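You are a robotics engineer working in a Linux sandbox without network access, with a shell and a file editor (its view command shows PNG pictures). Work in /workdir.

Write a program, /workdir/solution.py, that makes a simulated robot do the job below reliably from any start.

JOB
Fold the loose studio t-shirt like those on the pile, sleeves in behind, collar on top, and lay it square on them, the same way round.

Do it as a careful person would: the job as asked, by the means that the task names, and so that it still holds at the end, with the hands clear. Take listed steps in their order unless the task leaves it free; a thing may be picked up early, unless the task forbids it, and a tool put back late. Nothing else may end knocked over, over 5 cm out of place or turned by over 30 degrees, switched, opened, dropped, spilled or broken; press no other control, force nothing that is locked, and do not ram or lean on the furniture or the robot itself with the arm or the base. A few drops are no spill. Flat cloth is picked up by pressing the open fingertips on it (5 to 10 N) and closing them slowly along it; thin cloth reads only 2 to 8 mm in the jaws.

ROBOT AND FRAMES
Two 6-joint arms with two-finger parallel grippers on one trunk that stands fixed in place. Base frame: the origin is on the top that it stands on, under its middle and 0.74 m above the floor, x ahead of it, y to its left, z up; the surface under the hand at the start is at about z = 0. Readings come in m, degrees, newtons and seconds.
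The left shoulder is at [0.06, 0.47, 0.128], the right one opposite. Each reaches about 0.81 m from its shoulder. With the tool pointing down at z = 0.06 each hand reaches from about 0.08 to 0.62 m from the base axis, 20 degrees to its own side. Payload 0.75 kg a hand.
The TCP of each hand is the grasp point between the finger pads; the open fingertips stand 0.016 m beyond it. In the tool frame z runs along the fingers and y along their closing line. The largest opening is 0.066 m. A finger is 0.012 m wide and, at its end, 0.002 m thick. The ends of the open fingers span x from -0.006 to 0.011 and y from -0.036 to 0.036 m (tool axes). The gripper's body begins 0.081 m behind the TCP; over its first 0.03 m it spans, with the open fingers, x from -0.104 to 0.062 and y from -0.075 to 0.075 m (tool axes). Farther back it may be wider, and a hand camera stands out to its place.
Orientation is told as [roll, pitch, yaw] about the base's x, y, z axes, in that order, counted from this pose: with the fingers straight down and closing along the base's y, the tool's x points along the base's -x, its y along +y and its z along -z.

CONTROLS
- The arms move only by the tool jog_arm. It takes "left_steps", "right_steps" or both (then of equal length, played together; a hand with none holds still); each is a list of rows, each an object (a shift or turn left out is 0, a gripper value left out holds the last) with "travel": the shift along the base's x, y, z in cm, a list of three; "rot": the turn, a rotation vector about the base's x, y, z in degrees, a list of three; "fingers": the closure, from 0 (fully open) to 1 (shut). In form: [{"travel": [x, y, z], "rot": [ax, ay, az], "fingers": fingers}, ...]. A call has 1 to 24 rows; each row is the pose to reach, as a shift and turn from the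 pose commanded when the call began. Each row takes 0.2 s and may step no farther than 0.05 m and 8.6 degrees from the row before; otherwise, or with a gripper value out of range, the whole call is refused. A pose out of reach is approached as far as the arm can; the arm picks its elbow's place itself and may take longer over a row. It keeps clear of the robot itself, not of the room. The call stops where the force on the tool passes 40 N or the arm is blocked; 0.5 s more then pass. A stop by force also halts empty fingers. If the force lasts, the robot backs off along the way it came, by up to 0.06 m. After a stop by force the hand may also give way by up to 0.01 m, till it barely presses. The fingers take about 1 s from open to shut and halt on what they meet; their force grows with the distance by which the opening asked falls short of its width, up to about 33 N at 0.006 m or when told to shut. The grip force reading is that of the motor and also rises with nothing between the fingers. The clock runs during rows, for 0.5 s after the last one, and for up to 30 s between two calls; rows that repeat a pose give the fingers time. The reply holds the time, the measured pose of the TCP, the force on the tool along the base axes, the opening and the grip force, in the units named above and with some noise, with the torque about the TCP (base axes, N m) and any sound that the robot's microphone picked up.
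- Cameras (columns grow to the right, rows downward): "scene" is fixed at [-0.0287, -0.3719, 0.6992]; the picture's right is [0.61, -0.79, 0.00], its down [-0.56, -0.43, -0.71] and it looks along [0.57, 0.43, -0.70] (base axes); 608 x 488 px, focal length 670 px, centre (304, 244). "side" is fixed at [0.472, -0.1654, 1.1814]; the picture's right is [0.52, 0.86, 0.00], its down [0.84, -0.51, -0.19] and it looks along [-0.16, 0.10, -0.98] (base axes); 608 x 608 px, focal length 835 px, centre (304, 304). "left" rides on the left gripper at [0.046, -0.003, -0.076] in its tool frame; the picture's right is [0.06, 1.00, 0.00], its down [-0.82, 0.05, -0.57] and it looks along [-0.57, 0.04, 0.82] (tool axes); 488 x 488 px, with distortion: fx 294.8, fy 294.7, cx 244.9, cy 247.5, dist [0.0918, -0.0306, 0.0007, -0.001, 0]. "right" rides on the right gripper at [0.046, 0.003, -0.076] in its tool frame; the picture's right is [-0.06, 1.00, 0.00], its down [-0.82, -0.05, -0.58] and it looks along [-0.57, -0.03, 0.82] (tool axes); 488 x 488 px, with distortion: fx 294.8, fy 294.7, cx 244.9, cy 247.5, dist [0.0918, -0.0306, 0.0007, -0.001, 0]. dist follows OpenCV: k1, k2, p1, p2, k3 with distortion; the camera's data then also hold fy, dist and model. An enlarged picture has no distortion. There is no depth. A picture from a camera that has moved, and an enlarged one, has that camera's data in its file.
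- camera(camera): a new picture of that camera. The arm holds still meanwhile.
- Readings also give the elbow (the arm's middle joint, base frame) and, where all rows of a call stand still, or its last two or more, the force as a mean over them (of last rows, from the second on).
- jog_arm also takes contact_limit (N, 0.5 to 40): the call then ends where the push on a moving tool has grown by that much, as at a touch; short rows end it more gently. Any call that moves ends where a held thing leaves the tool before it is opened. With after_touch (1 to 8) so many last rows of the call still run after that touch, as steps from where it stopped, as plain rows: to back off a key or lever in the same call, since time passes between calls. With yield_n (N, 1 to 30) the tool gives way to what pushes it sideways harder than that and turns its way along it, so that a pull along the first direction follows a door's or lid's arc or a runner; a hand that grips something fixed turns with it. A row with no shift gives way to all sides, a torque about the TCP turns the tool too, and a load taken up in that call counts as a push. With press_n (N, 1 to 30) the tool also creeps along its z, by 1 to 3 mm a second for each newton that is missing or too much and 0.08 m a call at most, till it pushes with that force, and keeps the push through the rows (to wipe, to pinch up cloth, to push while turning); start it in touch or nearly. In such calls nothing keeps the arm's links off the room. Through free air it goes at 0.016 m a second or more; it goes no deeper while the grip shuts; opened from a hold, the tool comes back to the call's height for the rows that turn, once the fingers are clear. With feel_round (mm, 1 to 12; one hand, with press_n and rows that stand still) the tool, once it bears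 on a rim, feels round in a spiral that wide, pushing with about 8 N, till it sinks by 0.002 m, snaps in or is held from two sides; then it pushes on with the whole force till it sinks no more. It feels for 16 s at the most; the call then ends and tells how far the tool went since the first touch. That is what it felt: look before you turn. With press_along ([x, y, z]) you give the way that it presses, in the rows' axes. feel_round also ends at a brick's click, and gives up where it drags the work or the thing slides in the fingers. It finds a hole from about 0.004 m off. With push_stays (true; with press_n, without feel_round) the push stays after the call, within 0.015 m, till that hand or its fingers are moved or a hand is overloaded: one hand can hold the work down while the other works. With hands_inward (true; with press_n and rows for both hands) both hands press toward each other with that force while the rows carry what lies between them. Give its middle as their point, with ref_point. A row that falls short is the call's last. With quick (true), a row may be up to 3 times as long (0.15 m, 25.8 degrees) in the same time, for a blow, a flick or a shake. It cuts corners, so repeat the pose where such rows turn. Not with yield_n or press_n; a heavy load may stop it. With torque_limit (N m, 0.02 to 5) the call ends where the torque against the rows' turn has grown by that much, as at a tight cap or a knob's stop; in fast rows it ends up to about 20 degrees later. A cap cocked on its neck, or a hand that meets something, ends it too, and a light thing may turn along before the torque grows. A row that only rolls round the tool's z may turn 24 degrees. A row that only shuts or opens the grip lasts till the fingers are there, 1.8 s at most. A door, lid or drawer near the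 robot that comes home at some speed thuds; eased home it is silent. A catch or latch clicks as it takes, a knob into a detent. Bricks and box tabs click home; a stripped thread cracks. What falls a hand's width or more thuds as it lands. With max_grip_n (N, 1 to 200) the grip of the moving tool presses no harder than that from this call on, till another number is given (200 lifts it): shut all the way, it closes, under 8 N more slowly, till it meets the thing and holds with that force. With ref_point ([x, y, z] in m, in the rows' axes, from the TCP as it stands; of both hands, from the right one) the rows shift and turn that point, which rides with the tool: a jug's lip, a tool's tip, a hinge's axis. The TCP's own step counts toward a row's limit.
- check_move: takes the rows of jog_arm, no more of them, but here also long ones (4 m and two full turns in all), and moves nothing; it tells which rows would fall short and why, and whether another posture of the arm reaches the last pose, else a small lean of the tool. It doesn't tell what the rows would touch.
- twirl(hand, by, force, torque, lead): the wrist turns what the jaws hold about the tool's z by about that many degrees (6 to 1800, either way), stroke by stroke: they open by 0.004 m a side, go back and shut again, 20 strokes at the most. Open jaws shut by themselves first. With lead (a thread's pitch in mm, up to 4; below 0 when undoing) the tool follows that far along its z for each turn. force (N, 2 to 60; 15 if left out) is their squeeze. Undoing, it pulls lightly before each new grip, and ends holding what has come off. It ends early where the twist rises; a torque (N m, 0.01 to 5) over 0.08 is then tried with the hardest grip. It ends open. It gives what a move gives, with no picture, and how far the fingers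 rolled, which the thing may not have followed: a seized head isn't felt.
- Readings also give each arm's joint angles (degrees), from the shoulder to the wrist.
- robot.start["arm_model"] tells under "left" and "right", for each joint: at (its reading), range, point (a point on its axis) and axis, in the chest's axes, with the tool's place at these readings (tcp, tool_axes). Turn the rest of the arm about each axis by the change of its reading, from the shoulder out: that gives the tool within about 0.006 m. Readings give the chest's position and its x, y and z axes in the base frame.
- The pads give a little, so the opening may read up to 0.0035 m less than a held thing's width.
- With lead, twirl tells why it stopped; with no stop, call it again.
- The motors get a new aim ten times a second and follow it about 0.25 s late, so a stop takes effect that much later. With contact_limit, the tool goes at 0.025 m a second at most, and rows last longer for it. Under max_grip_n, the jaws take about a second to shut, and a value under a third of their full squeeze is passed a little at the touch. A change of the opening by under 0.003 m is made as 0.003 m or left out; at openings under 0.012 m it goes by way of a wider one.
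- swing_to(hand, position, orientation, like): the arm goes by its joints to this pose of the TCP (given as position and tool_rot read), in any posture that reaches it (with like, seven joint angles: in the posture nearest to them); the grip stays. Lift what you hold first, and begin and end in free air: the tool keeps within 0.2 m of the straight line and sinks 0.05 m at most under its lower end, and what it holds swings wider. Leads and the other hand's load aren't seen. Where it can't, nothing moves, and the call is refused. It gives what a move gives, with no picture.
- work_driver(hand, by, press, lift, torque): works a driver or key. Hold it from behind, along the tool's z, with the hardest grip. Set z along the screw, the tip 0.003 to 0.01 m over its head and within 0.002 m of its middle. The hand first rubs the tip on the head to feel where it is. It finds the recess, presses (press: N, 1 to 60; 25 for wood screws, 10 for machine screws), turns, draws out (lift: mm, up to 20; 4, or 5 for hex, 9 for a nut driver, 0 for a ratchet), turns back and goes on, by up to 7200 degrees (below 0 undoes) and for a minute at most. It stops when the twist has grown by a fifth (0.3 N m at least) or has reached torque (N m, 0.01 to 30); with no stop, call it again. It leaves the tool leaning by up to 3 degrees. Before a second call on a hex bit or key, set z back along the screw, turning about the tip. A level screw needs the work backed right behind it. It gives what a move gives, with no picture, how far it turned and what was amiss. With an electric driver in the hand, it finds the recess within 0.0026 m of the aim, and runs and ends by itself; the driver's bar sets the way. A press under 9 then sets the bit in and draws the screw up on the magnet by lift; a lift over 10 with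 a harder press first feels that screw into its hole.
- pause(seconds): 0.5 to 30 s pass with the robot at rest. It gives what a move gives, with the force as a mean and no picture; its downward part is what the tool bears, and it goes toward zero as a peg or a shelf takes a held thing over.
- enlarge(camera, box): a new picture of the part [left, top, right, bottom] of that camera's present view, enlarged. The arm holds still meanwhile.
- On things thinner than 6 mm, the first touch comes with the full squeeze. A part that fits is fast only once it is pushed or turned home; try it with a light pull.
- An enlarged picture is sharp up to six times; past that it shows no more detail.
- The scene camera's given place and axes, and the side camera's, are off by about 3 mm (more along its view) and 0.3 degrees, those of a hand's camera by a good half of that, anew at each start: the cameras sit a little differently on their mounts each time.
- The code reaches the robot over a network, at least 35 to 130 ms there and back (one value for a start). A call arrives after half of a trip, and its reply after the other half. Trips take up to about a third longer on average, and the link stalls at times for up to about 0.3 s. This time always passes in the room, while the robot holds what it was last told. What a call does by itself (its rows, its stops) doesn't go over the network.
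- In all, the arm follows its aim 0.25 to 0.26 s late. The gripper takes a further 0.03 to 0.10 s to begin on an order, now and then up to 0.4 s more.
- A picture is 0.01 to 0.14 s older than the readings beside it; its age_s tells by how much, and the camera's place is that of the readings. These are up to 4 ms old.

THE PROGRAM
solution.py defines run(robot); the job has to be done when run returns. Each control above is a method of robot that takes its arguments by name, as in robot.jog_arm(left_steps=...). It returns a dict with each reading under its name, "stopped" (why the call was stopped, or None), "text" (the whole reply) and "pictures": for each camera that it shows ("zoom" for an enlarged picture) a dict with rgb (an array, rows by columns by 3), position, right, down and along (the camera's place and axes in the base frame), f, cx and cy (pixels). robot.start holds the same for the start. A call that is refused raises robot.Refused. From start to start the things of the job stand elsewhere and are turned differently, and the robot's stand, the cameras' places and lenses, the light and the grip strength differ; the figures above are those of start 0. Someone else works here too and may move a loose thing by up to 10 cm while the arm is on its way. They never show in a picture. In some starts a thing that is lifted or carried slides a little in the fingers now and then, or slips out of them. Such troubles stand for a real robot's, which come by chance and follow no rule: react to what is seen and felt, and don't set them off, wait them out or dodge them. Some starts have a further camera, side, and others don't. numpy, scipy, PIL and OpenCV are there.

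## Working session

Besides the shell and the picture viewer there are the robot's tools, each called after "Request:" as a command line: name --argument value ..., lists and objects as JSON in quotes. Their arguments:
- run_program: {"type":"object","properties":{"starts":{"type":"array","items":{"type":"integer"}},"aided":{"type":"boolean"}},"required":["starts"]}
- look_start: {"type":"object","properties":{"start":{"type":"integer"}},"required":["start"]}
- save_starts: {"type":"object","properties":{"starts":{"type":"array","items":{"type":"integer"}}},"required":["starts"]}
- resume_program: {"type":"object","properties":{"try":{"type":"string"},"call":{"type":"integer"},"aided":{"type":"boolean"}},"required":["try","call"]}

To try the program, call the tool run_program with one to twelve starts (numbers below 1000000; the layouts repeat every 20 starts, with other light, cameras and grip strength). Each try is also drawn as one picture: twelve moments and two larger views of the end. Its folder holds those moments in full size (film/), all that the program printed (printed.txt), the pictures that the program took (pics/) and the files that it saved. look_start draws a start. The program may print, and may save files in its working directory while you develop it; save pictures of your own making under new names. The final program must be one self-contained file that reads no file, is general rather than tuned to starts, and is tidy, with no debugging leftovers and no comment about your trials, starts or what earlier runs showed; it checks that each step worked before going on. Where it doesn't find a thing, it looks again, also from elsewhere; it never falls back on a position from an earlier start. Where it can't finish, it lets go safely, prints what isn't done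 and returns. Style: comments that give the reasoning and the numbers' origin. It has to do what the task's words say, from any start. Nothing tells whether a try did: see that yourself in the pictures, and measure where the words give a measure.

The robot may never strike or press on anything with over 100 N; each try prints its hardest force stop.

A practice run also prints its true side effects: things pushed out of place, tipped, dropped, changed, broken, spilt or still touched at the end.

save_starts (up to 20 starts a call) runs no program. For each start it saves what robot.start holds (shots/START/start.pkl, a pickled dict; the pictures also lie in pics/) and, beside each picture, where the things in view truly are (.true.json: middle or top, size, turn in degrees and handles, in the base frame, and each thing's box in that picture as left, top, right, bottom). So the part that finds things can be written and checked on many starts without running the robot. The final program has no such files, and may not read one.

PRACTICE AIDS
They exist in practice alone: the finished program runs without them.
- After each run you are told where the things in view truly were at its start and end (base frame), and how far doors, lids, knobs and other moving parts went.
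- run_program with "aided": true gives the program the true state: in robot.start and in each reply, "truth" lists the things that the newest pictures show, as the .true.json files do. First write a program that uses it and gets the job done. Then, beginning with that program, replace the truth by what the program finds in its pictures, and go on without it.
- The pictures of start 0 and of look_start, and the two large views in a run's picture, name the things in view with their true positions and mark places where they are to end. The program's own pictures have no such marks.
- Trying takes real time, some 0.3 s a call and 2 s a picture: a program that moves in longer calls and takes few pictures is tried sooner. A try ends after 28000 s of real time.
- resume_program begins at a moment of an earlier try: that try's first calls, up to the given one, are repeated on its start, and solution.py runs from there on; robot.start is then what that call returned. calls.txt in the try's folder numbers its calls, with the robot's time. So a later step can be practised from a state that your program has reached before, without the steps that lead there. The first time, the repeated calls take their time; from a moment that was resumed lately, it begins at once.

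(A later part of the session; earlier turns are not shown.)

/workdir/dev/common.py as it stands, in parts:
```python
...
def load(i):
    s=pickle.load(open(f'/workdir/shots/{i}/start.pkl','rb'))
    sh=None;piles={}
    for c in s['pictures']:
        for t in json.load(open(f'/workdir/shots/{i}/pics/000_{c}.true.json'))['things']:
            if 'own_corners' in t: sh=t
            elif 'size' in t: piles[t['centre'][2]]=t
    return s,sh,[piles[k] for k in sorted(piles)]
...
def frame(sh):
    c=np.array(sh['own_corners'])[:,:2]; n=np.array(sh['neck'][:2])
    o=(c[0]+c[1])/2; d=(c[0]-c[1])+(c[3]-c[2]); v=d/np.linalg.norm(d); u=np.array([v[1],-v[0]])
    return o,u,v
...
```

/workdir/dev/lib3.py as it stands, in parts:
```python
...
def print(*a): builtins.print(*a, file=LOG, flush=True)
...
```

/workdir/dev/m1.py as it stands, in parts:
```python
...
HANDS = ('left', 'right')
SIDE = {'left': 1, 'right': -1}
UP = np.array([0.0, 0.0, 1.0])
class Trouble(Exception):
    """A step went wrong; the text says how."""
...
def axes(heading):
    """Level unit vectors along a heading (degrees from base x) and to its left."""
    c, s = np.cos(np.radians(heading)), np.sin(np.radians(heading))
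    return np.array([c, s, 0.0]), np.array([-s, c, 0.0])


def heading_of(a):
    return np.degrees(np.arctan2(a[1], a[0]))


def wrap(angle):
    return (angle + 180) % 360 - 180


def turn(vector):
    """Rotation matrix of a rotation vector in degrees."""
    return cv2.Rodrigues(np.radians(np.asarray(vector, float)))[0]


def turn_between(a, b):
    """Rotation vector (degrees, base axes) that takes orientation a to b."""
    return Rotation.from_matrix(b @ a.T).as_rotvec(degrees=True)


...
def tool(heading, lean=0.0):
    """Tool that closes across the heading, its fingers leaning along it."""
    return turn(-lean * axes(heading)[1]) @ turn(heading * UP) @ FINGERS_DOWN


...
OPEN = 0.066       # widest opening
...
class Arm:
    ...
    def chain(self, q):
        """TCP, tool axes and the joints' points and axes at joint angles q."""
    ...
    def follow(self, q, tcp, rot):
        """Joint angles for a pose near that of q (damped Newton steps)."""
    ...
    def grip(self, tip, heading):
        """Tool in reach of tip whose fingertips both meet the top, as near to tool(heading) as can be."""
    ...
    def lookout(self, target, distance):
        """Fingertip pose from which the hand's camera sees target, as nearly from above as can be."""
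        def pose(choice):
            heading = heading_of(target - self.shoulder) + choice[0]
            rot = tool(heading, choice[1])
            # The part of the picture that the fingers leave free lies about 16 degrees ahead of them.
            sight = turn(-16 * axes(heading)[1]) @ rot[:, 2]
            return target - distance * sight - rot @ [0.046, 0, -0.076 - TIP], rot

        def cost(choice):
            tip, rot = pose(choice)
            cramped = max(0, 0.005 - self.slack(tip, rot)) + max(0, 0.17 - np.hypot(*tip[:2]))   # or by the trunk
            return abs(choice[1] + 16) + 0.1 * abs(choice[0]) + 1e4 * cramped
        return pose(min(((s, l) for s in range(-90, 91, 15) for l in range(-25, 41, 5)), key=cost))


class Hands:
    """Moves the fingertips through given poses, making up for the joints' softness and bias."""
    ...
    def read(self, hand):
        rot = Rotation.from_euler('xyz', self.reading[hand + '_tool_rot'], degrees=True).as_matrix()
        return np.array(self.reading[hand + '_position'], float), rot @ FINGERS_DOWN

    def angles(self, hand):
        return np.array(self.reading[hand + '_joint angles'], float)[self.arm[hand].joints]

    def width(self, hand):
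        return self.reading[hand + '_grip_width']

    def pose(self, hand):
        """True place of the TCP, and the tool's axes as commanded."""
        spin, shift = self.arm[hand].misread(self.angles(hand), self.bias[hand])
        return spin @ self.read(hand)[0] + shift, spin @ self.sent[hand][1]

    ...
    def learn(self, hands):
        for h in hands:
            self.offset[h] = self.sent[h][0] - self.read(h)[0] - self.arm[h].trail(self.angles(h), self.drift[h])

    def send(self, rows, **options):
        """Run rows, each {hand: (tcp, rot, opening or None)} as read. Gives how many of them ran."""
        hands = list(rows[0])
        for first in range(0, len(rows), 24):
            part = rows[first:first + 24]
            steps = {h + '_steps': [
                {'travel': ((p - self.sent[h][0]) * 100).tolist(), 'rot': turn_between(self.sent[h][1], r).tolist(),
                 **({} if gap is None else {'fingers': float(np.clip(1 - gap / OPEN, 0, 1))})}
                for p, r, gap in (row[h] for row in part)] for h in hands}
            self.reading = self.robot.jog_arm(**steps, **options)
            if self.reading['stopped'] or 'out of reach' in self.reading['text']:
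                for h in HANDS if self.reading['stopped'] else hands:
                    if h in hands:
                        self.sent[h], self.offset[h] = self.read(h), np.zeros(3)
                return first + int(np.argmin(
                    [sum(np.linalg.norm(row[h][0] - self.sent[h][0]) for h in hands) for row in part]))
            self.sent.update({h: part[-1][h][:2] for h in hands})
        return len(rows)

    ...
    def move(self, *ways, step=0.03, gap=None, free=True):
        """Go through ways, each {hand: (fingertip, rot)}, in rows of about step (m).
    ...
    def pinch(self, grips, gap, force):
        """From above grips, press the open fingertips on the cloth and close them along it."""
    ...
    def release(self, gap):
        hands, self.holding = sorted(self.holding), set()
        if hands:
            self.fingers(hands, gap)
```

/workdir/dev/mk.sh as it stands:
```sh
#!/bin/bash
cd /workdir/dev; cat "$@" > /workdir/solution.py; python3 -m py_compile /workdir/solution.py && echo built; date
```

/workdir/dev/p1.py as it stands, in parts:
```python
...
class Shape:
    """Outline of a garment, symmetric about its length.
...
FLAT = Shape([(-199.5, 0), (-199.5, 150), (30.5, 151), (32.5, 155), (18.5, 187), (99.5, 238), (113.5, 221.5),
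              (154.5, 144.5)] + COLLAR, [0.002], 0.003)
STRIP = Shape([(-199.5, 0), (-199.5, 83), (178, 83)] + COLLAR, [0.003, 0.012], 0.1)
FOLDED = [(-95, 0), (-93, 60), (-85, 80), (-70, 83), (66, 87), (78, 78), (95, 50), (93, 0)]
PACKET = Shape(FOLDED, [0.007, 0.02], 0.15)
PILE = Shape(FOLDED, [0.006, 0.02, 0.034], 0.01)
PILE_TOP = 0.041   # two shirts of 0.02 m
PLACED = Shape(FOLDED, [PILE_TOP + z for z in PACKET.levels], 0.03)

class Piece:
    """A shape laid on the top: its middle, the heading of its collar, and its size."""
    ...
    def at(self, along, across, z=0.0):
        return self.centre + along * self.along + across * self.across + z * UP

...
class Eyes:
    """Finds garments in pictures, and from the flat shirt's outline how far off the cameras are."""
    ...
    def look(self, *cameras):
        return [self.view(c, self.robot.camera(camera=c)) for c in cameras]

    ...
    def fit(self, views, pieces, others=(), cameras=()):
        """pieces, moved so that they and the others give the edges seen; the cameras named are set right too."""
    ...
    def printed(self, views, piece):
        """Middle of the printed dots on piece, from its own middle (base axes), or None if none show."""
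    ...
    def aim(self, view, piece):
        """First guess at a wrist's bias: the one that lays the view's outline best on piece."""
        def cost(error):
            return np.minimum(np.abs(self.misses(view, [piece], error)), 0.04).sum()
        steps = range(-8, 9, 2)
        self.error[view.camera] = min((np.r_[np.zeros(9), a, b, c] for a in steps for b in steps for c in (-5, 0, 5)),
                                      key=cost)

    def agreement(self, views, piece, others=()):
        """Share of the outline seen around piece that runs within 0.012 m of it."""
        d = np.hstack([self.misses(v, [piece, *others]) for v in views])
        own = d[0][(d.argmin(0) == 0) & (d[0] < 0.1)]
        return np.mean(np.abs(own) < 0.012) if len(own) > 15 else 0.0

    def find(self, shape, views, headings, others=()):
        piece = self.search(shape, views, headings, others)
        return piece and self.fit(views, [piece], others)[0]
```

```bash
cd /workdir/dev; python3 - <<'E'
s=open('p1.py').read()
s=s.replace("FOLDED = [(-95, 0), (-93, 60), (-85, 80), (-70, 83), (66, 87), (78, 78), (95, 50), (93, 0)]","FOLDED = [(-93, 0), (-91, 60), (-83, 80), (-70, 83), (64, 87), (76, 78), (93, 50), (91, 0)]")
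s=s.replace("PILE = Shape(FOLDED, [0.006, 0.02, 0.034], 0.01)","PILE = Shape(FOLDED, [0.008, 0.02, 0.032], 0.01)")
s=s.replace("for z in PACKET.levels], 0.03)","for z in PACKET.levels], 0.05)")
open('p1.py','w').write(s)
s=open('m1.py').read()
s=s.replace("""                for h in HANDS if self.reading['stopped'] else hands:
                    if h in hands:
                        self.sent[h], self.offset[h] = self.read(h), np.zeros(3)
""","""                for h in hands:
                    self.sent[h], self.offset[h] = self.read(h), np.zeros(3)
""")
open('m1.py','w').write(s)
E
cat > j1.py <<'E'

# ----------------------------------------------------------------- the job

ANY_HEADING = range(-180, 180, 10)
ATTEMPTS = 3

# The folds are laid where both arms reach the whole length of the shirt, well short of the pile.
STRIP_PLACE = np.array([0.335, -0.075, 0.0])
PACKET_PLACE = np.array([0.32, -0.05, 0.0])
PARK = {'left': (np.array([0.32, 0.24, 0.22]), tool(-45)), 'right': (np.array([0.3, -0.33, 0.22]), tool(40))}
LEFT_ZONES = [np.array([x, y, 0.0]) for x, y in ((0.28, 0.24), (0.42, 0.24), (0.2, 0.2), (0.35, 0.4))]

FOLD_LINE = 0.084
PINS = {'left': -0.1835, 'right': 0.1585}
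SWING = {
    'left': [(0.018, 0.297), (-0.062, 0.217), (-0.117, 0.162), (-0.152, 0.127), (-0.119, 0.122),
             (-0.073, 0.097), (-0.037, 0.072), (0.003, 0.05), (0.039, 0.034), (0.07, 0.016)],
    'right': [(0.018, 0.297), (-0.062, 0.217), (-0.107, 0.172), (-0.132, 0.147), (-0.099, 0.143),
              (-0.058, 0.121), (-0.022, 0.102), (0.013, 0.072), (0.044, 0.042), (0.07, 0.016)]}
X = dict(lean=33, roll=12, drag=0.03, zend=0.042, sweep=0.05, gap2=0.06, pin=-0.012, aim=0.008, tz=0.14, neck=0.194)


class Job:
    def __init__(self, robot):
        self.hands = Hands(robot)
        self.eyes = Eyes(robot, self.hands)
        self.pile = None

    def watch(self, hand, target, distance):
        """A view of target from that hand, the other one being parked."""
        way = {**PARK, hand: self.hands.arm[hand].lookout(target, distance)}
        self.hands.move(way, step=0.045, gap=OPEN)
        return self.eyes.look(hand)

    def find_shirt(self):
        """The flat shirt. The fixed cameras place it, and its outline then sets the hands' cameras right."""
        eyes = self.eyes
        for attempt in range(ATTEMPTS):
            left = self.watch('left', STRIP_PLACE + [0.05 * attempt, 0, 0], 0.48)
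            fixed = eyes.look(*eyes.fixed)
            shirt = eyes.find(FLAT, fixed, ANY_HEADING) or eyes.find(FLAT, left, ANY_HEADING)
            if shirt is None:
                continue
            right = self.watch('right', shirt.centre, 0.5)
            for view in left + right:
                eyes.aim(view, shirt)
            views = left + right + fixed + eyes.look('left')
            shirt, = eyes.fit(views, [shirt], cameras=list(eyes.spread))
            piles = [p for p in [eyes.search(PILE, views, ANY_HEADING, [shirt])] if p]
            if min(eyes.agreement(v, shirt, piles) for v in (left, right, views)) > 0.75:
                return shirt
        raise Trouble('no shirt was found lying flat')

    def find_pile(self, shirt):
        """Look straight down on the pile; the print lies at the end away from the collar."""
        eyes = self.eyes
        targets = ([self.pile.centre] if self.pile else []) + LEFT_ZONES
        for _ in range(2 * len(LEFT_ZONES)):
            if not targets:
                break
            target = targets.pop(0)
            views = self.watch('left', target + PILE_TOP * UP, 0.38)
            pile = eyes.find(PILE, views, ANY_HEADING, [shirt])
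            if pile is None:
                continue
            dots = eyes.printed(views, pile)
            if np.linalg.norm(pile.centre - target) > 0.04:
                targets.insert(0, pile.centre)
            elif dots is not None:
                # The bright dots lie mostly to one side: 25 degrees off the shirt's length.
                quarters = np.round(wrap(heading_of(-dots) - 25 - pile.heading) / 90)
                pile = Piece(PILE, [*pile.centre[:2], wrap(pile.heading + 90 * quarters), *PILE.size])
                self.pile, = eyes.fit(views, [pile], [shirt])
                if eyes.agreement(views, self.pile, [shirt]) > 0.75:
                    return
        raise Trouble('the pile was not found')

    def find_fold(self, shape, place, heading, distance):
        """The partly folded shirt, which was laid at place."""
        for attempt in range(ATTEMPTS):
            views = self.watch('left' if attempt == 1 else 'right', place, distance)
            piece = self.eyes.find(shape, views, heading + np.arange(-40, 41, 10), [self.pile])
            if piece and np.linalg.norm(piece.centre - place) < 0.05:
                return piece
            place = piece.centre if piece else place
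        raise Trouble('the shirt was lost from sight')

    def take(self, piece, grips, gap, force, least):
        """Pinch piece at grips. False, with the hands clear, if it has moved or a pinch is thinner than least."""
        above = {h: (p + 0.075 * UP, r) for h, (p, r) in grips.items()}
        self.hands.move(above, step=0.04, gap=gap)
        views = self.eyes.look(*self.eyes.fixed, *grips)
        if self.eyes.agreement(views, piece, [self.pile]) > 0.5 and self.hands.pinch(grips, gap, force) >= least:
            return True
        self.hands.release(gap)
        self.hands.move(above, {h: (p + 0.08 * UP, r) for h, (p, r) in above.items()})
        return False

    def fold_sides(self):
        hands = self.hands
        for attempt in range(ATTEMPTS):
            shirt = self.find_shirt()
            self.find_pile(shirt)
            tips = {h: shirt.at(PINS[h], FOLD_LINE, 0.002) for h in HANDS}
            grips = {h: (p, hands.arm[h].grip(p, shirt.heading)) for h, p in tips.items()}
            hands.move({h: (p + 0.18 * UP - 0.04 * (h == 'right') * shirt.across, r) for h, (p, r) in grips.items()}, step=0.045)
            if self.take(shirt, grips, 0.036, 7 + attempt, 0.002):
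                break
        else:
            raise Trouble('the shirt could not be picked up')

        def held(places, share=1.0):
            centre = shirt.centre + share * (STRIP_PLACE - shirt.centre)
            along, across = axes((1 - share) * shirt.heading)
            way = {}
            for h, (side, z) in zip(HANDS, places):
                roll = turn(-15 * share * along) if h == 'left' else np.eye(3)
                way[h] = (centre + (PINS[h] - 0.003 * SIDE[h]) * along + side * across + z * UP,
                          roll @ turn(-share * shirt.heading * UP) @ grips[h][1])
            return way
        hands.move(*[held([(FOLD_LINE - 0.018 * share, z)] * 2, share) for share, z in
                     ((0, 0.047), (0.3, 0.142), (0.6, 0.222), (0.85, 0.292), (1, 0.337))], step=0.04)
        swing = [held(places) for places in zip(*SWING.values())]
        hands.move(*swing[:4])
        hands.move(*swing[4:-1])
        hands.move(swing[-1], free=False)
        hands.release(0.03)
        hands.move(held([(0.088, 0.047), (0.08, 0.047)]), held([(0.1, 0.112), (0.085, 0.112)]))

    def fold_in_half(self):
        hands = self.hands
        place, heading = STRIP_PLACE, 0
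        for attempt in range(ATTEMPTS):
            strip = self.find_fold(STRIP, place, heading, 0.48)
            place, heading = strip.centre, strip.heading
            middle = strip.at(strip.length / 2 - 0.014 - X['neck'], 0)
            reach = min(strip.width / 2, 0.088) - 0.021
            grips = {h: (middle + SIDE[h] * reach * strip.across + 0.006 * UP, tool(heading - 90 * SIDE[h], X['lean']))
                     for h in HANDS}
            hands.move({h: (middle + SIDE[h] * 0.19 * strip.across + 0.16 * UP, grips[h][1]) for h in HANDS}, step=0.045)
            if self.take(strip, grips, X['gap2'], 8 + attempt, 0.0052):
                break
        else:
            raise Trouble('the shirt could not be picked up for the last fold')
        final = np.clip(self.pile.heading, -10, 20)

        def held(ahead, z, roll=0, share=1.0, out=0.003):
            along, across = axes(heading + share * (final - heading))
            centre = middle + share * (PACKET_PLACE - middle) + ahead * along + z * UP
            spin = turn(-roll * across) @ turn(share * (final - heading) * UP)
            return {h: (centre + SIDE[h] * (reach + out) * across, spin @ grips[h][1]) for h in HANDS}
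        drag, roll, zend = X['drag'], X['roll'], X['zend']
        hands.move(held(0, 0.05, share=0))
        hands.move(held(0.07, 0.14, share=0.5), held(0.17 + drag, 0.223))
        hands.move(held(0.08 + drag, 0.19), held(0.005 + drag, 0.14, roll / 2), held(-0.04 + drag, 0.085, roll),
                   held(-0.06, zend, roll), step=0.049, free=False)
        hands.release(0.03)
        end = -0.06 - X['sweep']
        hands.move(held(end, zend + 0.005, roll), free=False)
        hands.move(held(end, zend + 0.045, roll, out=0.017), held(end, zend + 0.11, roll, out=0.1), step=0.04)
        return final

    def lay_on_pile(self, heading):
        hands = self.hands
        place = PACKET_PLACE
        for attempt in range(ATTEMPTS):
            packet = self.find_fold(PACKET, place, heading, 0.4)
            place, heading = packet.centre, packet.heading
            self.find_pile(packet)
            tip = packet.at(X['pin'], packet.width / 2 - 0.012, 0.006)
            hands.move({'left': (tip + 0.18 * UP, tool(heading))}, step=0.045)
            if self.take(packet, {'left': (tip, tool(heading))}, 0.056, 7 + attempt, 0.004):
                break
        else:
            raise Trouble('the folded shirt could not be picked up')
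        pile = self.pile

        def held(across, z):
            return {'left': (pile.at(X['pin'] + X['aim'], across, z), tool(pile.heading))}
        hands.move({'left': (tip + 0.06 * UP + 0.01 * packet.across, tool(heading))}, held(-0.14, X['tz']))
        hands.move(held(-0.01, X['tz']), held(0.05, 0.085), held(0.07, 0.06), free=False)
        hands.release(0.04)
        hands.move(held(0.1, 0.065), held(0.1, 0.12))
        return Piece(PLACED, [*pile.values[:3], packet.length, packet.width])

    def inspect(self, placed):
        target = self.pile.at(0, 0, PILE_TOP)
        views = self.watch('left', target, 0.36) + self.watch('right', target, 0.5) + self.eyes.look(*self.eyes.fixed)
        placed, self.pile = self.eyes.fit(views, [placed, self.pile])
        return placed

    def smooth(self, placed):
        rot = self.hands.arm['left'].grip(placed.at(0, 0, PILE_TOP), placed.heading)
        spots = [(0.04, 0.04), (-0.01, 0.04), (-0.06, 0.04), (-0.06, -0.04), (-0.01, -0.04), (0.04, -0.04)]
        ways = [{'left': (placed.at(*spot, PILE_TOP + z), rot)} for spot in spots for z in (0.06, 0.012, 0.012, 0.06)]
        self.hands.move({**ways[0], 'right': PARK['right']}, step=0.045, gap=0.05)
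        self.hands.move(*ways[1:], step=0.025)

    def do(self):
        self.fold_sides()
        placed = self.lay_on_pile(self.fold_in_half())
        placed = self.inspect(placed)
        self.smooth(placed)
        placed = self.inspect(placed)


def run(robot):
    job = Job(robot)
    try:
        job.do()
    except (Trouble, robot.Refused) as trouble:
        print('Not done:', trouble)
E
cat > dbg1.py <<'E'


# ===== practice only =====
import pickle, time
np.set_printoptions(precision=4, suppress=True, linewidth=200)
LOG = open('log.txt', 'w'); DUMP = []; TR = {}
def log(*a): print(*a, file=LOG, flush=True)
def say(*a): print(*a); log(*a)
def mm(*a): return np.round(1000 * np.hstack(a)).astype(int)
def wrapm(cls, name, after):
    f = getattr(cls, name)
    def g(self, *a, **k):
        r = f(self, *a, **k); after(self, r, *a, **k); return r
    setattr(cls, name, g)
def _send(b, r, rows, **o):
    n = [l for l in b.reading['text'].split('\n') if not l.startswith(('left_', 'right_', 'chest', 'clock', 'left joints', 'right joints', 'stops so far', 'hardest press', 'stopped in'))]
    if b.reading['stopped'] or (n and not o): say('NOTE %.1f' % b.reading['clock'], str(b.reading['stopped'])[:80], str(n)[:150])
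def _move(b, r, *ways, **k):
    log('t=%.1f' % b.reading['clock'], *[f"{h} {mm(p)} err={mm(b.tip(h)[0] - p)} w={b.width(h)} q={b.angles(h).round()}" for h, (p, _) in ways[-1].items()])
def _view(e, v, camera, reply):
    for t in reply.get('truth', []):
        if 'own_corners' in t: TR['shirt'] = t
        elif t.get('size', [0])[0] == 0.18 and t['centre'][2] > 0.02: TR['pile'] = t
    DUMP.append(dict(camera=camera, angles=v.angles, clock=reply['clock'], error=dict(e.error), truth=reply.get('truth'), pic={k: x for k, x in reply['pictures'][camera].items() if k != 'rgb'}))
    pickle.dump(DUMP, open('dump.pkl', 'wb'))
def tpile():
    t = TR['pile']; return Piece(PILE, [*t['centre'][:2], (t['yaw'] + 180) % 180 - 90, 0.199, 0.18])
def rel(p, q): return np.array([(np.array(q) - p.centre) @ p.along, (np.array(q) - p.centre) @ p.across])
def tshirt(p):
    if 'shirt' not in TR: return ''
    T = TR['shirt']; return 'top %d box %s own %s neck %s' % (1000 * T['top_z'], ''.join(str(mm(rel(p, q))) for q in T['corners']), ''.join(str(mm(rel(p, q))) for q in T['own_corners']), mm(rel(p, T['neck'])))
def desc(p): return '(%d %d) %.1f L %d W %d' % (*mm(p.centre[:2]), p.heading, *mm(p.length, p.width))
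def dpile(p): return '' if 'pile' not in TR else 'err %s %.1f' % (mm(rel(tpile(), p.centre)), p.heading - tpile().heading)
wrapm(Hands, 'send', _send); wrapm(Hands, 'move', _move); wrapm(Eyes, 'view', _view)
wrapm(Hands, 'pinch', lambda b, r, g, *a: say('pinch', *[b.width(h) for h in g]))
wrapm(Eyes, 'agreement', lambda e, r, v, p, *a: log('agree %.2f' % r, [x.camera for x in v]))
wrapm(Job, 'find_shirt', lambda j, r: log('shirt', desc(r), tshirt(r), *[j.hands.bias[h].round(1) for h in HANDS]))
wrapm(Job, 'find_pile', lambda j, r, s: (log('pile', desc(j.pile), dpile(j.pile)), TR.update(p0=j.pile, t0='pile' in TR and tpile())))
wrapm(Job, 'find_fold', lambda j, r, shape, *a: (say('strip' if shape is STRIP else 'packet', desc(r)), log('   ', tshirt(r))))
def _inspect(j, r, *a):
    say('placed', mm(rel(j.pile, r.centre)), '%.0f' % (r.heading - j.pile.heading), 'L W', mm(r.length, r.width), 'pile moved', mm(rel(TR['p0'], j.pile.centre)))
    if 'pile' in TR: log('    pile', dpile(j.pile), 'truly moved', mm(rel(TR['t0'], tpile().centre)), '%.0f' % (tpile().heading - TR['t0'].heading), 'in true pile frame:', tshirt(tpile())); log('    in own frame', tshirt(r))
wrapm(Job, 'inspect', _inspect)
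E
cat > fake2.py <<'E'
# smoke test with an ideal kinematic robot and perception replaced by expected places
import sys, numpy as np, os, importlib.util
sys.path.insert(0,'/workdir/dev'); from common import load, frame
os.makedirs('/tmp/fk',exist_ok=True); os.chdir('/tmp/fk')
spec=importlib.util.spec_from_file_location('sol','/workdir/solution.py'); S=importlib.util.module_from_spec(spec); spec.loader.exec_module(S)
from scipy.spatial.transform import Rotation
S.say=S.log
class Fake:
    class Refused(Exception): pass
    def __init__(s,i):
        st,s.sh,s.pl=load(i); s.i=i; s.start=st; s.r=dict(st); s.r['text']=''; s.r['stopped']=None
        b=S.Hands(s); s.arm=b.arm; s.cmd=dict(b.sent); s.q={h:b.angles(h) for h in S.HANDS}; s.warn={}
        for h in S.HANDS: s.r[h+'_grip_width']=0.006
    def note(s,k,*a):
        if k not in s.warn: s.warn[k]=1; print('  ',s.i,*k,*a)
    def jog_arm(s,left_steps=None,right_steps=None,**kw):
        s.r=dict(s.r); n=len(left_steps or right_steps); t=round(s.r['clock']); assert n<=24
        base=dict(s.cmd)
        for k in range(n):
            for h,rows in (('left',left_steps),('right',right_steps)):
                if not rows: continue
                w=rows[k]; p0,r0=base[h]; lp,lr=s.cmd[h]
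                p=p0+np.array(w['travel'])/100; r=S.turn(w['rot'])@r0
                assert np.linalg.norm(p-lp)<=0.05 and np.linalg.norm(S.turn_between(lr,r))<=8.6
                q0=s.q[h]; s.q[h]=q=s.arm[h].follow(s.q[h],p,r)
                if abs(q-q0).max()>22 or abs(q[5])>165 or abs(q[3])>165 or abs(q[4])<10 or abs(q[4])>123 or q[1]<-15: s.note(('joint',h,t),p.round(3),q.round())
                if np.linalg.norm(s.arm[h].chain(s.q[h])[0]-p)>0.003: s.note(('far',h,t),p)
                el=s.arm[h].chain(q)[2][2]
                if abs(el[1])>0.53: s.note(('elbow',h,t),el.round(3))
                s.cmd[h]=(p,r); s.r[h+'_position']=p; s.r[h+'_tool_rot']=Rotation.from_matrix(r@S.FINGERS_DOWN).as_euler('xyz',degrees=True)
                a=np.array(s.r[h+'_joint angles'],float); a[s.arm[h].joints]=s.q[h]; s.r[h+'_joint angles']=a
            pts={}
            for h in S.HANDS:
                p,r=s.cmd[h]; P=s.arm[h].chain(s.q[h])[2]
                pts[h]=np.array([p+r@[x,y,z] for x in (-0.05,0.062) for y in (-0.075,0,0.075) for z in (-0.081,-0.13)]+[p+r@[0,y,0.016] for y in (-0.035,0.035)]+[P[2]+(P[4]-P[2])*k for k in (0.3,0.6,0.8,1)])
            d=np.linalg.norm(pts['left'][:,None]-pts['right'][None],axis=2).min()
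            if d<0.06: s.note(('close',t),round(d,3),s.cmd['left'][0].round(3),s.cmd['right'][0].round(3))
            for h in S.HANDS:
                if np.hypot(*pts[h][:,:2].T).min()<0.075: s.note(('trunk',h,t),s.cmd[h][0].round(3))
        s.r['clock']+=0.2*n+0.5
        return s.r
for i in sys.argv[1:]:
    f=Fake(int(i)); o,u,v=frame(f.sh); t=f.pl[-1]
    shirt=S.Piece(S.FLAT,[*(o+0.1995*u),S.heading_of(u),*S.FLAT.size]); pile=S.Piece(S.PILE,[*t['centre'][:2],(t['yaw']+180)%180-90,*S.PILE.size])
    E=S.Eyes; E.look=lambda e,*c:[]; E.aim=lambda *a:0; E.agreement=lambda *a:1; E.fit=lambda e,v,p,*a,**k:p
    E.printed=lambda e,v,p:-0.06*S.axes(p.heading+25)[0]
    def search(e,shape,views,hs,others=()):
        if shape is S.FLAT: return shirt
        if shape is S.PILE: return pile
        return S.Piece(shape,[*(S.STRIP_PLACE if shape is S.STRIP else S.PACKET_PLACE+[0.02,0,0])[:2],np.mean(hs),*shape.size])
    E.search=search
    S.run(f); print(i,round(f.r['clock']))
E
./mk.sh m1.py p1.py j1.py dbg1.py; OMP_NUM_THREADS=1 python3 fake2.py $(seq 0 19) 2>&1 | cut -c1-150
```

```text
built
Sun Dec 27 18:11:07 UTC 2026
   0 joint left 7 [0.231 0.015 0.249] [  70.    1.   93.   -2.   48. -169.]
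   0 close 7 0.052 [ 0.237 -0.121  0.201] [ 0.548 -0.089  0.21 ]
   0 joint left 12 [ 0.236 -0.135  0.164] [  63.   43.   46.   38.   70. -260.]
   0 joint left 13 [ 0.234 -0.133  0.059] [  64.   53.   46.   36.   70. -260.]
   0 joint left 14 [ 0.233 -0.131  0.04 ] [  64.   54.   47.   37.   68. -260.]
   0 joint left 15 [ 0.232 -0.13   0.024] [  64.   55.   47.   36.   68. -261.]
   0 joint left 16 [ 0.232 -0.13   0.024] [  64.   55.   47.   36.   68. -261.]
   0 joint left 17 [ 0.232 -0.13   0.024] [  64.   55.   47.   36.   68. -261.]
   0 joint left 18 [ 0.231 -0.131  0.053] [  64.   53.   47.   36.   70. -259.]
   0 close 18 0.055 [ 0.173 -0.027  0.284] [ 0.499 -0.026  0.291]
   0 joint left 21 [ 0.157 -0.018  0.329] [  63.   17.   58.   43.   88. -266.]
   0 close 21 0.049 [ 0.157 -0.018  0.329] [ 0.483 -0.034  0.339]
   0 joint left 24 [ 0.159 -0.203  0.147] [  70.   51.   42.   53.   59. -288.]
   0 joint left 26 [ 0.158 -0.013  0.038] [  63.   29.   99.   58.   54. -308.]
   0 joint left 27 [0.157 0.002 0.025] [  62.   28.  103.   60.   52. -313.]
   0 joint left 28 [0.156 0.013 0.038] [  61.   25.  105.   59.   53. -312.]
   0 joint left 29 [0.172 0.056 0.133] [  57.   12.  103.   45.   67. -304.]
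   0 close 29 0.041 [0.172 0.056 0.133] [ 0.461 -0.016  0.165]
   0 joint left 32 [0.314 0.226 0.222] [  43.   -4.   96.    2.   84. -369.]
   0 joint right 32 [ 0.267 -0.225  0.294] [ 46. -16.  96.   7.  85. -19.]
   0 joint left 34 [0.329 0.086 0.148] [  46.    8.  101.   30.   50. -420.]
   0 joint left 35 [ 0.325 -0.004  0.076] [  54.   25.   91.   30.   40. -415.]
   0 joint left 36 [ 0.327 -0.004  0.031] [  54.   29.   93.   34.   35. -421.]
   0 joint left 37 [ 0.327 -0.004  0.031] [  54.   29.   93.   34.   35. -421.]
   0 joint left 38 [ 0.327 -0.004  0.031] [  54.   29.   93.   34.   35. -421.]
   0 joint left 40 [ 0.327 -0.004  0.031] [  54.   29.   93.   34.   35. -421.]
   0 joint left 41 [ 0.348 -0.     0.084] [  51.   27.   87.   30.   45. -417.]
   0 joint left 44 [ 0.498 -0.002  0.236] [  38.   36.   48.   37.   61. -437.]
   0 joint right 44 [ 0.244 -0.11   0.046] [ 63.   4. 132.  -3.  10. -18.]
   0 joint left 46 [0.27  0.03  0.061] [  59.   15.  111.   32.   25. -430.]
   0 joint right 46 [ 0.244 -0.11   0.046] [ 63.   4. 132.  -3.  10. -18.]
   0 joint left 47 [0.245 0.034 0.066] [  62.   13.  114.   30.   23. -426.]
   0 joint left 48 [0.224 0.056 0.104] [  64.    4.  117.   23.   27. -418.]
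   0 joint left 49 [0.247 0.149 0.177] [  53.  -13.  120.   18.   46. -414.]
   0 joint left 52 [0.308 0.24  0.248] [  44.   -3.   90.   -1.   94. -370.]
   0 joint left 54 [0.224 0.215 0.326] [  66.   -6.   80.  -15.  110. -434.]
   0 joint left 58 [0.342 0.023 0.181] [  58.   36.   46.    0.   96. -312.]
   0 joint left 60 [0.341 0.026 0.062] [  58.   38.   64.    0.   78. -312.]
   0 joint left 61 [0.341 0.026 0.034] [  58.   40.   67.    0.   73. -312.]
   0 joint left 63 [0.341 0.026 0.034] [  58.   40.   67.    0.   73. -312.]
   0 joint left 64 [0.341 0.026 0.034] [  58.   40.   67.    0.   73. -312.]
   0 joint left 65 [0.345 0.027 0.081] [  57.   38.   62.    0.   81. -313.]
   0 joint left 67 [0.186 0.135 0.163] [  69.    1.  101.    0.   78. -312.]
   0 joint left 69 [0.253 0.302 0.059] [  41.   -9.  135.    0.   54. -340.]
   0 joint left 70 [0.264 0.311 0.065] [  38.   -9.  133.    0.   57. -343.]
   0 joint left 71 [0.263 0.32  0.146] [  37.  -12.  120.   -1.   81. -352.]
   0 joint left 74 [0.228 0.228 0.299] [  63.   -7.   86.  -13.  108. -421.]
   0 joint left 77 [0.312 0.244 0.234] [  42.   -4.   94.   -0.   90. -360.]
   0 joint left 79 [0.283 0.26  0.097] [  43.   -4.  121.    0.   63. -338.]
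   0 joint left 85 [0.163 0.224 0.082] [  67.  -10.  130.    0.   60. -314.]
   0 joint left 89 [0.254 0.189 0.138] [  56.    0.  107.   -0.   74. -333.]
   0 joint left 92 [0.226 0.227 0.293] [  64.   -8.   87.  -13.  107. -420.]
0 95
   1 joint right 30 [ 0.267 -0.226  0.292] [ 45. -16.  97.   7.  85. -19.]
   1 joint right 42 [ 0.244 -0.11   0.046] [ 63.   4. 132.  -3.  10. -18.]
   1 joint right 44 [ 0.244 -0.11   0.046] [ 63.   4. 132.  -3.  10. -18.]
1 93
   2 joint right 2 [ 0.274 -0.304  0.263] [ 38. -15. 100.   0.  97.  -0.]
   2 joint right 4 [ 0.201 -0.236  0.336] [ 61. -16.  86.  -3. 105.  29.]
   2 trunk left 8 [0.162 0.049 0.223]
   2 trunk left 11 [ 0.122 -0.017  0.177]
   2 trunk left 12 [ 0.118 -0.015  0.058]
   2 trunk left 13 [ 0.118 -0.015  0.03 ]
   2 trunk left 14 [ 0.118 -0.015  0.03 ]
   2 trunk left 15 [ 0.118 -0.015  0.03 ]
   2 trunk left 16 [ 0.118 -0.015  0.03 ]
   2 trunk left 17 [ 0.117 -0.017  0.057]
   2 joint right 31 [ 0.267 -0.225  0.294] [ 46. -16.  96.   7.  85. -19.]
   2 joint right 42 [ 0.244 -0.11   0.046] [ 63.   4. 132.  -3.  10. -18.]
   2 joint right 45 [ 0.244 -0.11   0.046] [ 63.   4. 132.  -3.  10. -18.]
2 91
   3 joint right 30 [ 0.267 -0.226  0.292] [ 45. -16.  97.   7.  85. -19.]
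   3 joint right 42 [ 0.244 -0.11   0.046] [ 63.   4. 132.  -3.  10. -18.]
   3 joint right 44 [ 0.244 -0.11   0.046] [ 63.   4. 132.  -3.  10. -18.]
3 93
   4 joint right 4 [ 0.265 -0.282  0.313] [ 43. -15.  90.  -0. 102.   7.]
   4 joint right 32 [ 0.267 -0.225  0.294] [ 46. -16.  96.   7.  85. -19.]
   4 joint right 44 [ 0.408 -0.095  0.19 ] [ 36.  21.  74.  32.  75. -81.]
   4 trunk left 48 [0.172 0.02  0.13 ]
   4 joint left 55 [0.221 0.092 0.276] [  72.    5.   75.  -10.   92. -172.]
   4 joint left 60 [0.302 0.018 0.187] [  62.   32.   51.    0.   96. -278.]
   4 joint left 61 [0.303 0.016 0.062] [  62.   36.   68.    0.   76. -278.]
   4 joint left 62 [0.303 0.016 0.034] [  62.   38.   71.    0.   71. -278.]
   4 joint left 63 [0.303 0.016 0.034] [  62.   38.   71.    0.   71. -278.]
   4 joint left 64 [0.303 0.016 0.034] [  62.   38.   71.    0.   71. -278.]
   4 joint left 66 [0.303 0.016 0.034] [  62.   38.   71.    0.   71. -278.]
   4 joint left 68 [0.201 0.055 0.167] [  71.   16.   80.    0.   84. -269.]
   4 joint left 70 [0.142 0.223 0.062] [  72.   -9.  133.    0.   55. -268.]
   4 joint left 71 [0.138 0.235 0.057] [  72.   -8.  134.    0.   57. -268.]
   4 joint left 72 [0.135 0.244 0.125] [  72.  -10.  123.   -1.   81. -276.]
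   4 joint left 77 [0.165 0.169 0.313] [  79.   -2.   77.  -14.  111. -423.]
   4 joint left 80 [0.299 0.237 0.231] [  44.   -5.   95.    0.   90. -353.]
   4 joint left 82 [0.192 0.213 0.097] [  63.   -7.  124.    0.   63. -277.]
   4 joint left 87 [0.128 0.105 0.087] [  79.    8.  108.    0.   64. -261.]
   4 joint left 92 [0.217 0.137 0.137] [  65.    5.  102.    0.   75. -284.]
   4 joint left 96 [0.164 0.168 0.304] [  79.   -3.   79.  -13.  109. -423.]
4 99
   5 joint right 30 [ 0.267 -0.226  0.292] [ 46. -16.  97.   7.  85. -19.]
5 94
   6 joint right 2 [ 0.276 -0.305  0.268] [ 37. -15.  99.   0.  98.  -3.]
   6 joint right 4 [ 0.227 -0.25   0.336] [ 54. -16.  86.  -1. 105.  13.]
   6 trunk left 8 [0.162 0.039 0.217]
   6 trunk left 12 [ 0.129 -0.026  0.144]
   6 trunk left 14 [ 0.127 -0.026  0.058]
   6 trunk left 15 [ 0.127 -0.026  0.03 ]
   6 trunk left 17 [ 0.127 -0.026  0.03 ]
   6 trunk left 18 [ 0.127 -0.026  0.03 ]
   6 joint right 32 [ 0.267 -0.226  0.291] [ 46. -17.  97.   7.  85. -19.]
   6 joint left 71 [0.134 0.353 0.126] [ 57. -17. 133.   0.  94.  66.]
   6 joint left 72 [0.141 0.352 0.133] [ 58. -18. 132.  -1.  94.  59.]
6 100
   7 joint right 4 [ 0.27  -0.286  0.336] [ 42. -15.  85.  -1. 105.  13.]
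   7 trunk left 10 [ 0.205 -0.131  0.2  ]
   7 trunk left 12 [ 0.204 -0.13   0.159]
   7 trunk left 18 [ 0.202 -0.133  0.054]
   7 trunk left 21 [ 0.138 -0.02   0.329]
   7 trunk left 24 [ 0.139 -0.206  0.148]
   7 trunk left 26 [ 0.138 -0.014  0.038]
   7 trunk left 27 [0.139 0.001 0.024]
   7 trunk left 28 [0.139 0.011 0.038]
   7 trunk left 29 [0.16  0.059 0.131]
   7 joint right 32 [ 0.267 -0.226  0.291] [ 46. -17.  97.   7.  85. -19.]
7 86
   8 joint right 31 [ 0.267 -0.225  0.294] [ 46. -16.  96.   7.  85. -19.]
8 92
   9 trunk left 17 [ 0.175 -0.044  0.223]
   9 trunk left 20 [ 0.141 -0.02   0.33 ]
   9 trunk left 23 [ 0.142 -0.205  0.151]
   9 trunk left 25 [ 0.143 -0.015  0.041]
   9 trunk left 26 [ 0.141 -0.001  0.027]
   9 trunk left 27 [0.14 0.01 0.04]
   9 trunk left 28 [0.161 0.058 0.133]
   9 joint right 31 [ 0.267 -0.225  0.294] [ 46. -16.  96.   7.  85. -19.]
9 94
   10 trunk left 17 [ 0.175 -0.041  0.224]
   10 trunk left 20 [ 0.142 -0.02   0.326]
   10 trunk left 23 [ 0.143 -0.205  0.151]
   10 trunk left 25 [ 0.144 -0.016  0.041]
   10 trunk left 26 [ 0.142 -0.001  0.028]
   10 trunk left 27 [0.141 0.009 0.041]
   10 trunk left 28 [0.161 0.058 0.133]
   10 joint right 31 [ 0.267 -0.225  0.294] [ 46. -16.  96.   7.  85. -19.]
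   10 joint right 43 [ 0.408 -0.095  0.19 ] [ 36.  22.  74.  32.  75. -81.]
   10 trunk left 47 [0.172 0.02  0.13 ]
10 97
   11 trunk left 17 [ 0.154 -0.004  0.322]
   11 trunk left 20 [ 0.144 -0.019  0.327]
   11 trunk left 23 [ 0.147 -0.161  0.14 ]
   11 trunk left 26 [ 0.147 -0.017  0.042]
   11 trunk left 27 [0.144 0.008 0.042]
   11 trunk left 29 [0.163 0.057 0.134]
   11 joint right 31 [ 0.267 -0.225  0.294] [ 46. -16.  96.   7.  85. -19.]
   11 joint right 43 [ 0.408 -0.095  0.19 ] [ 36.  21.  74.  32.  75. -81.]
   11 trunk left 47 [0.172 0.02  0.13 ]
11 95
   12 joint right 2 [ 0.262 -0.292  0.304] [ 42. -16.  93.  -1. 102.  13.]
   12 joint right 4 [ 0.219 -0.253  0.367] [ 58. -15.  79.  -6. 110.  39.]
   12 trunk left 7 [ 0.198 -0.031  0.23 ]
   12 trunk left 11 [ 0.166 -0.134  0.161]
   12 trunk left 12 [ 0.164 -0.132  0.057]
   12 trunk left 13 [ 0.164 -0.132  0.043]
   12 trunk left 14 [ 0.163 -0.132  0.028]
   12 trunk left 15 [ 0.163 -0.132  0.028]
   12 trunk left 16 [ 0.163 -0.132  0.028]
   12 trunk left 17 [ 0.162 -0.131  0.054]
   12 trunk left 20 [ 0.14  -0.019  0.328]
   12 trunk left 22 [ 0.14  -0.206  0.149]
   12 trunk left 25 [ 0.139 -0.014  0.038]
   12 trunk left 26 [0.14  0.001 0.025]
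   12 trunk left 28 [0.161 0.059 0.132]
   12 joint right 30 [ 0.267 -0.225  0.294] [ 46. -16.  96.   7.  85. -19.]
   12 joint right 42 [ 0.408 -0.095  0.19 ] [ 36.  21.  74.  32.  75. -81.]
   12 trunk left 46 [0.172 0.02  0.13 ]
12 95
   13 joint right 31 [ 0.267 -0.225  0.294] [ 46. -16.  96.   7.  85. -19.]
   13 joint right 42 [ 0.244 -0.11   0.046] [ 63.   4. 132.  -3.  10. -18.]
   13 joint right 45 [ 0.244 -0.11   0.046] [ 63.   4. 132.  -3.  10. -18.]
13 94
   14 joint right 31 [ 0.267 -0.226  0.292] [ 45. -16.  97.   7.  85. -19.]
14 96
   15 joint right 30 [ 0.267 -0.225  0.294] [ 45. -16.  96.   7.  85. -19.]
   15 joint right 42 [ 0.244 -0.11   0.046] [ 63.   4. 132.  -3.  10. -18.]
   15 joint right 44 [ 0.244 -0.11   0.046] [ 63.   4. 132.  -3.  10. -18.]
15 90
   16 joint right 2 [ 0.265 -0.284  0.289] [ 42. -15.  94.  -0. 100.   9.]
   16 joint right 4 [ 0.244 -0.262  0.313] [ 49. -15.  90.  -1. 103.  19.]
   16 joint right 31 [ 0.267 -0.226  0.291] [ 45. -17.  97.   7.  85. -19.]
   16 joint right 42 [ 0.408 -0.095  0.19 ] [ 36.  21.  74.  32.  75. -81.]
   16 trunk left 47 [0.172 0.02  0.131]
16 94
   17 joint right 31 [ 0.267 -0.226  0.292] [ 45. -17.  97.   7.  85. -19.]
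17 91
   18 trunk left 16 [ 0.159 -0.006  0.325]
   18 trunk left 19 [ 0.144 -0.021  0.329]
   18 trunk left 22 [ 0.146 -0.161  0.14 ]
   18 trunk left 25 [ 0.145 -0.017  0.042]
   18 trunk left 26 [ 0.143 -0.002  0.028]
   18 trunk left 28 [0.162 0.057 0.134]
   18 joint right 30 [ 0.267 -0.226  0.292] [ 45. -17.  97.   7.  85. -19.]
18 93
   19 trunk left 16 [0.144 0.009 0.365]
   19 trunk left 19 [ 0.148 -0.039  0.31 ]
   19 joint right 30 [ 0.267 -0.226  0.292] [ 45. -16.  97.   7.  85. -19.]
19 91
```

```bash
cd /workdir/dev; python3 - <<'E'
s=open('m1.py').read()
s=s.replace("""        return pose(min(((s, l) for s in range(-90, 91, 15) for l in range(-25, 41, 5)), key=cost))""","""        swings = np.sign(self.shoulder[1]) * np.arange(-30, 91, 15)      # toward the working heading, straight ahead
        return pose(min(((s, l) for s in swings for l in range(-25, 41, 5)), key=cost))""")
open('m1.py','w').write(s)
s=open('j1.py').read()
s=s.replace("PACKET_PLACE = np.array([0.32, -0.05, 0.0])","PACKET_PLACE = np.array([0.335, -0.05, 0.0])")
open('j1.py','w').write(s)
s=open('fake2.py').read()
s=s.replace("t=round(s.r['clock']);","t=int(s.r['clock']//10*10);").replace("<0.075: s.note","<0.058: s.note").replace("q[1]<-15","q[1]<-19").replace(">22 or",">26 or")
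open('fake2.py','w').write(s)
E
./mk.sh m1.py p1.py j1.py dbg1.py; OMP_NUM_THREADS=1 python3 fake2.py $(seq 0 19) 2>&1 | cut -c1-150 | grep '^ ' ; grep -l "robot's body" ../runs/*/printed.txt
```

```text
built
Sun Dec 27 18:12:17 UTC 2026
   0 close 0 0.038 [ 0.242 -0.093  0.209] [ 0.531 -0.105  0.211]
   0 close 10 0.055 [ 0.173 -0.027  0.284] [ 0.499 -0.026  0.291]
   0 close 20 0.041 [0.172 0.056 0.133] [ 0.461 -0.016  0.165]
   2 trunk left 10 [ 0.118 -0.014  0.089]
   6 joint left 0 [0.122 0.231 0.309] [ 80. -19.  94.  -5. 105. 108.]
   6 trunk left 0 [0.059 0.15  0.27 ]
   6 joint left 40 [0.156 0.23  0.277] [ 75. -20. 101.  -9.  97.  66.]
   6 joint left 60 [0.114 0.33  0.151] [ 67. -21. 130.   1.  96.  78.]
   6 joint left 80 [0.109 0.223 0.198] [ 79. -19. 115.   0.  85.  95.]
   7 trunk left 10 [ 0.179 -0.09   0.173]
   7 trunk left 20 [ 0.138 -0.02   0.329]
   9 trunk left 10 [ 0.159 -0.021  0.286]
   9 trunk left 20 [ 0.146 -0.086  0.086]
   10 trunk left 10 [ 0.152 -0.006  0.321]
   10 trunk left 20 [ 0.147 -0.067  0.074]
   11 trunk left 10 [0.143 0.009 0.365]
   11 trunk left 20 [0.144 0.03  0.127]
   12 trunk left 0 [ 0.171 -0.134  0.191]
   12 trunk left 10 [ 0.164 -0.133  0.059]
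   12 trunk left 20 [ 0.14  -0.206  0.149]
   18 trunk left 10 [0.144 0.007 0.368]
   18 trunk left 20 [ 0.147 -0.124  0.113]
../runs/013_start12/printed.txt
../runs/014_start6/printed.txt
```

```bash
cd /workdir/dev; grep -B2 -A2 "robot's body" ../runs/013_start12/log.txt ../runs/014_start6/log.txt | cut -c1-260; OMP_NUM_THREADS=1 python3 fake2.py 0 >/dev/null; grep '^t=' /tmp/fk/log.txt | sed 's/err=[^w]*w=0.006//g' | head -16 | cut -c1-200;  OMP_NUM_THREADS=1 python3 fake2.py 7 >/dev/null; grep '^t=' /tmp/fk/log.txt | sed 's/err=[^w]*w=0.006//g' | sed -n 4,12p | cut -c1-200
```

```text
../runs/013_start12/log.txt-t=18.4 left [ 141. -209.  124.] err=[ 3.  1. -3.] w=0.0036 right [ 486. -190.  146.] err=[ 0.  0. -1.] w=0.0028
../runs/013_start12/log.txt-t=21.0 left [135. -44.  38.] err=[-4. -3.  4.] w=0.0036 right [484. -38.  42.] err=[-1. -1.  0.] w=0.0028
../runs/013_start12/log.txt:NOTE 21.9 None ["left hand out of reach, approached as far as the arm can: row 1 (row 1: the arm would meet the robot's body; short by 0.009 m and 0.0 degrees)"]
../runs/013_start12/log.txt-t=21.9 left [135. -38.  32.] err=[ -3. -21.  16.] w=0.0036 right [485. -26.  28.] err=[-1. -9. 12.] w=0.0028
../runs/013_start12/log.txt-t=24.6 left [136.  11. 131.] err=[-2. -2. 20.] w=0.0296 right [490.  -3. 114.] err=[ 4. -1.  2.] w=0.0298
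--
../runs/014_start6/log.txt-t=81.0 left [171. 129. 122.] err=[ 1.  3. -3.] w=0.0065
../runs/014_start6/log.txt-t=83.7 left [136. 334.  60.] err=[-1.  0.  0.] w=0.0065
../runs/014_start6/log.txt:NOTE 85.7 None ["left hand out of reach, approached as far as the arm can: row 1 (row 1: the arm would meet the robot's body; short by 0.009 m and 2.0 degrees)"]
../runs/014_start6/log.txt-t=85.7 left [133. 353.  62.] err=[  1. -10. -58.] w=0.0405
../runs/014_start6/log.txt-view left [0.2738 0.319  0.2605] (-90, 20) 45.0
t=2.1 left [254  85 334]  q=[ 63.   7.  58.  -0. 100.   0.] right [ 300 -330  220]  q=[ 30. -13. 103.  -0.  94. -10.]
t=3.6 left [320 240 220]  q=[42. -2. 91. -0. 90. -3.] right [ 305 -266  367]  q=[ 40.  -7.  70.   0. 108.  -0.]
t=6.3 left [290 250 320]  q=[ 34.  -4.  75.  16. 112.  84.] right [ 300 -330  220]  q=[ 30. -13. 102.  -0.  95. -10.]
t=7.0 left [242 246 320]  q=[ 40.  -9.  82.  16. 110.  81.] right [ 300 -330  220]  q=[ 30. -12. 103.   0.  93. -10.]
t=9.5 left [ 227 -138  182]  q=[ 63.  42.  42.  39.  72. 101.] right [566 -77 182]  q=[ 42.  39.  41. -13.  69.  27.]
t=10.8 left [ 227 -138   77]  q=[ 63.  49.  49.  37.  69. 100.] right [554 -39  77]  q=[ 45.  47.  49. -15.  58.  34.]
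t=11.5 left [ 227 -138   42]  q=[ 64.  53.  46.  36.  70. 100.] right [554 -39  42]  q=[ 45.  50.  47. -15.  58.  34.]
t=12.4 left [ 227 -138   14]  q=[64. 55. 47. 36. 68. 99.] right [554 -39  14]  q=[ 45.  51.  51. -16.  53.  35.]
t=18.4 left [149  -9 337]  q=[62. 13. 58. 43. 93. 96.] right [497  -9 337]  q=[ 56.  26.  44. -31.  62.  64.]
t=21.3 left [ 149 -227  127]  q=[70. 57. 38. 59. 55. 65.] right [ 497 -207  147]  q=[ 38.  16.  87. -20.  56.  47.]
t=23.8 left [149 -36  34]  q=[63. 29. 95. 55. 55. 56.] right [497 -31  42]  q=[ 53.  48.  53. -25.  63.  61.]
t=24.7 left [149  -5  16]  q=[ 62.  28. 103.  60.  52.  47.] right [497  -5  16]  q=[ 54.  54.  45. -25.  65.  62.]
t=26.9 left [149  25 112]  q=[ 60.  13. 105.  52.  61.  59.] right [497  10 112]  q=[ 56.  44.  45. -26.  67.  63.]
t=29.4 left [320 240 220]  q=[41. -4. 94. -0. 90. -4.] right [ 250 -197  349]  q=[ 55. -10.  79.  -0. 101.  -0.]
t=31.3 left [326 115 160]  q=[ 42.   3. 105.  31.  52. -63.] right [ 326 -265  160]  q=[ 19. -10. 121.  36.  62. -86.]
t=32.6 left [326 -13  81]  q=[ 54.  24.  87.  27.  44. -52.] right [ 326 -137   81]  q=[ 39.   6. 115.  38.  44. -75.]
t=8.8 left [370 271 314]  q=[ 33.   7.  64.   0. 110.  -0.] right [ 300 -330  220]  q=[ 30. -12. 101.  -0.  95. -10.]
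t=11.7 left [ 214 -134  182]  q=[ 89.  42.  43. -43.  76.  83.] right [ 558 -132  182]  q=[ 38.  35.  46. -11.  76.  32.]
t=12.8 left [ 214 -134   77]  q=[ 88.  51.  45. -41.  75.  84.] right [553 -92  77]  q=[ 41.  48.  43. -12.  73.  36.]
t=13.5 left [ 214 -134   42]  q=[ 88.  54.  47. -41.  73.  85.] right [553 -92  42]  q=[ 41.  47.  52. -12.  65.  38.]
t=14.2 left [ 214 -134   14]  q=[ 88.  56.  47. -41.  71.  87.] right [553 -92  14]  q=[ 41.  49.  53. -13.  62.  38.]
t=20.2 left [149  -9 337]  q=[ 97.   6.  68. -41.  82.  79.] right [497  -9 337]  q=[ 53.  24.  46. -23.  60.  61.]
t=23.1 left [ 149 -227  127]  q=[ 95.  55.  40. -58.  53. 111.] right [ 497 -207  147]  q=[ 36.  20.  79. -13.  65.  40.]
t=25.6 left [149 -36  34]  q=[ 96.  26. 102. -63.  46. 125.] right [497 -31  42]  q=[ 51.  51.  46. -17.  69.  55.]
t=26.5 left [149  -5  16]  q=[ 96.  25. 111. -70.  43. 135.] right [497  -5  16]  q=[ 52.  52.  49. -18.  62.  59.]
```

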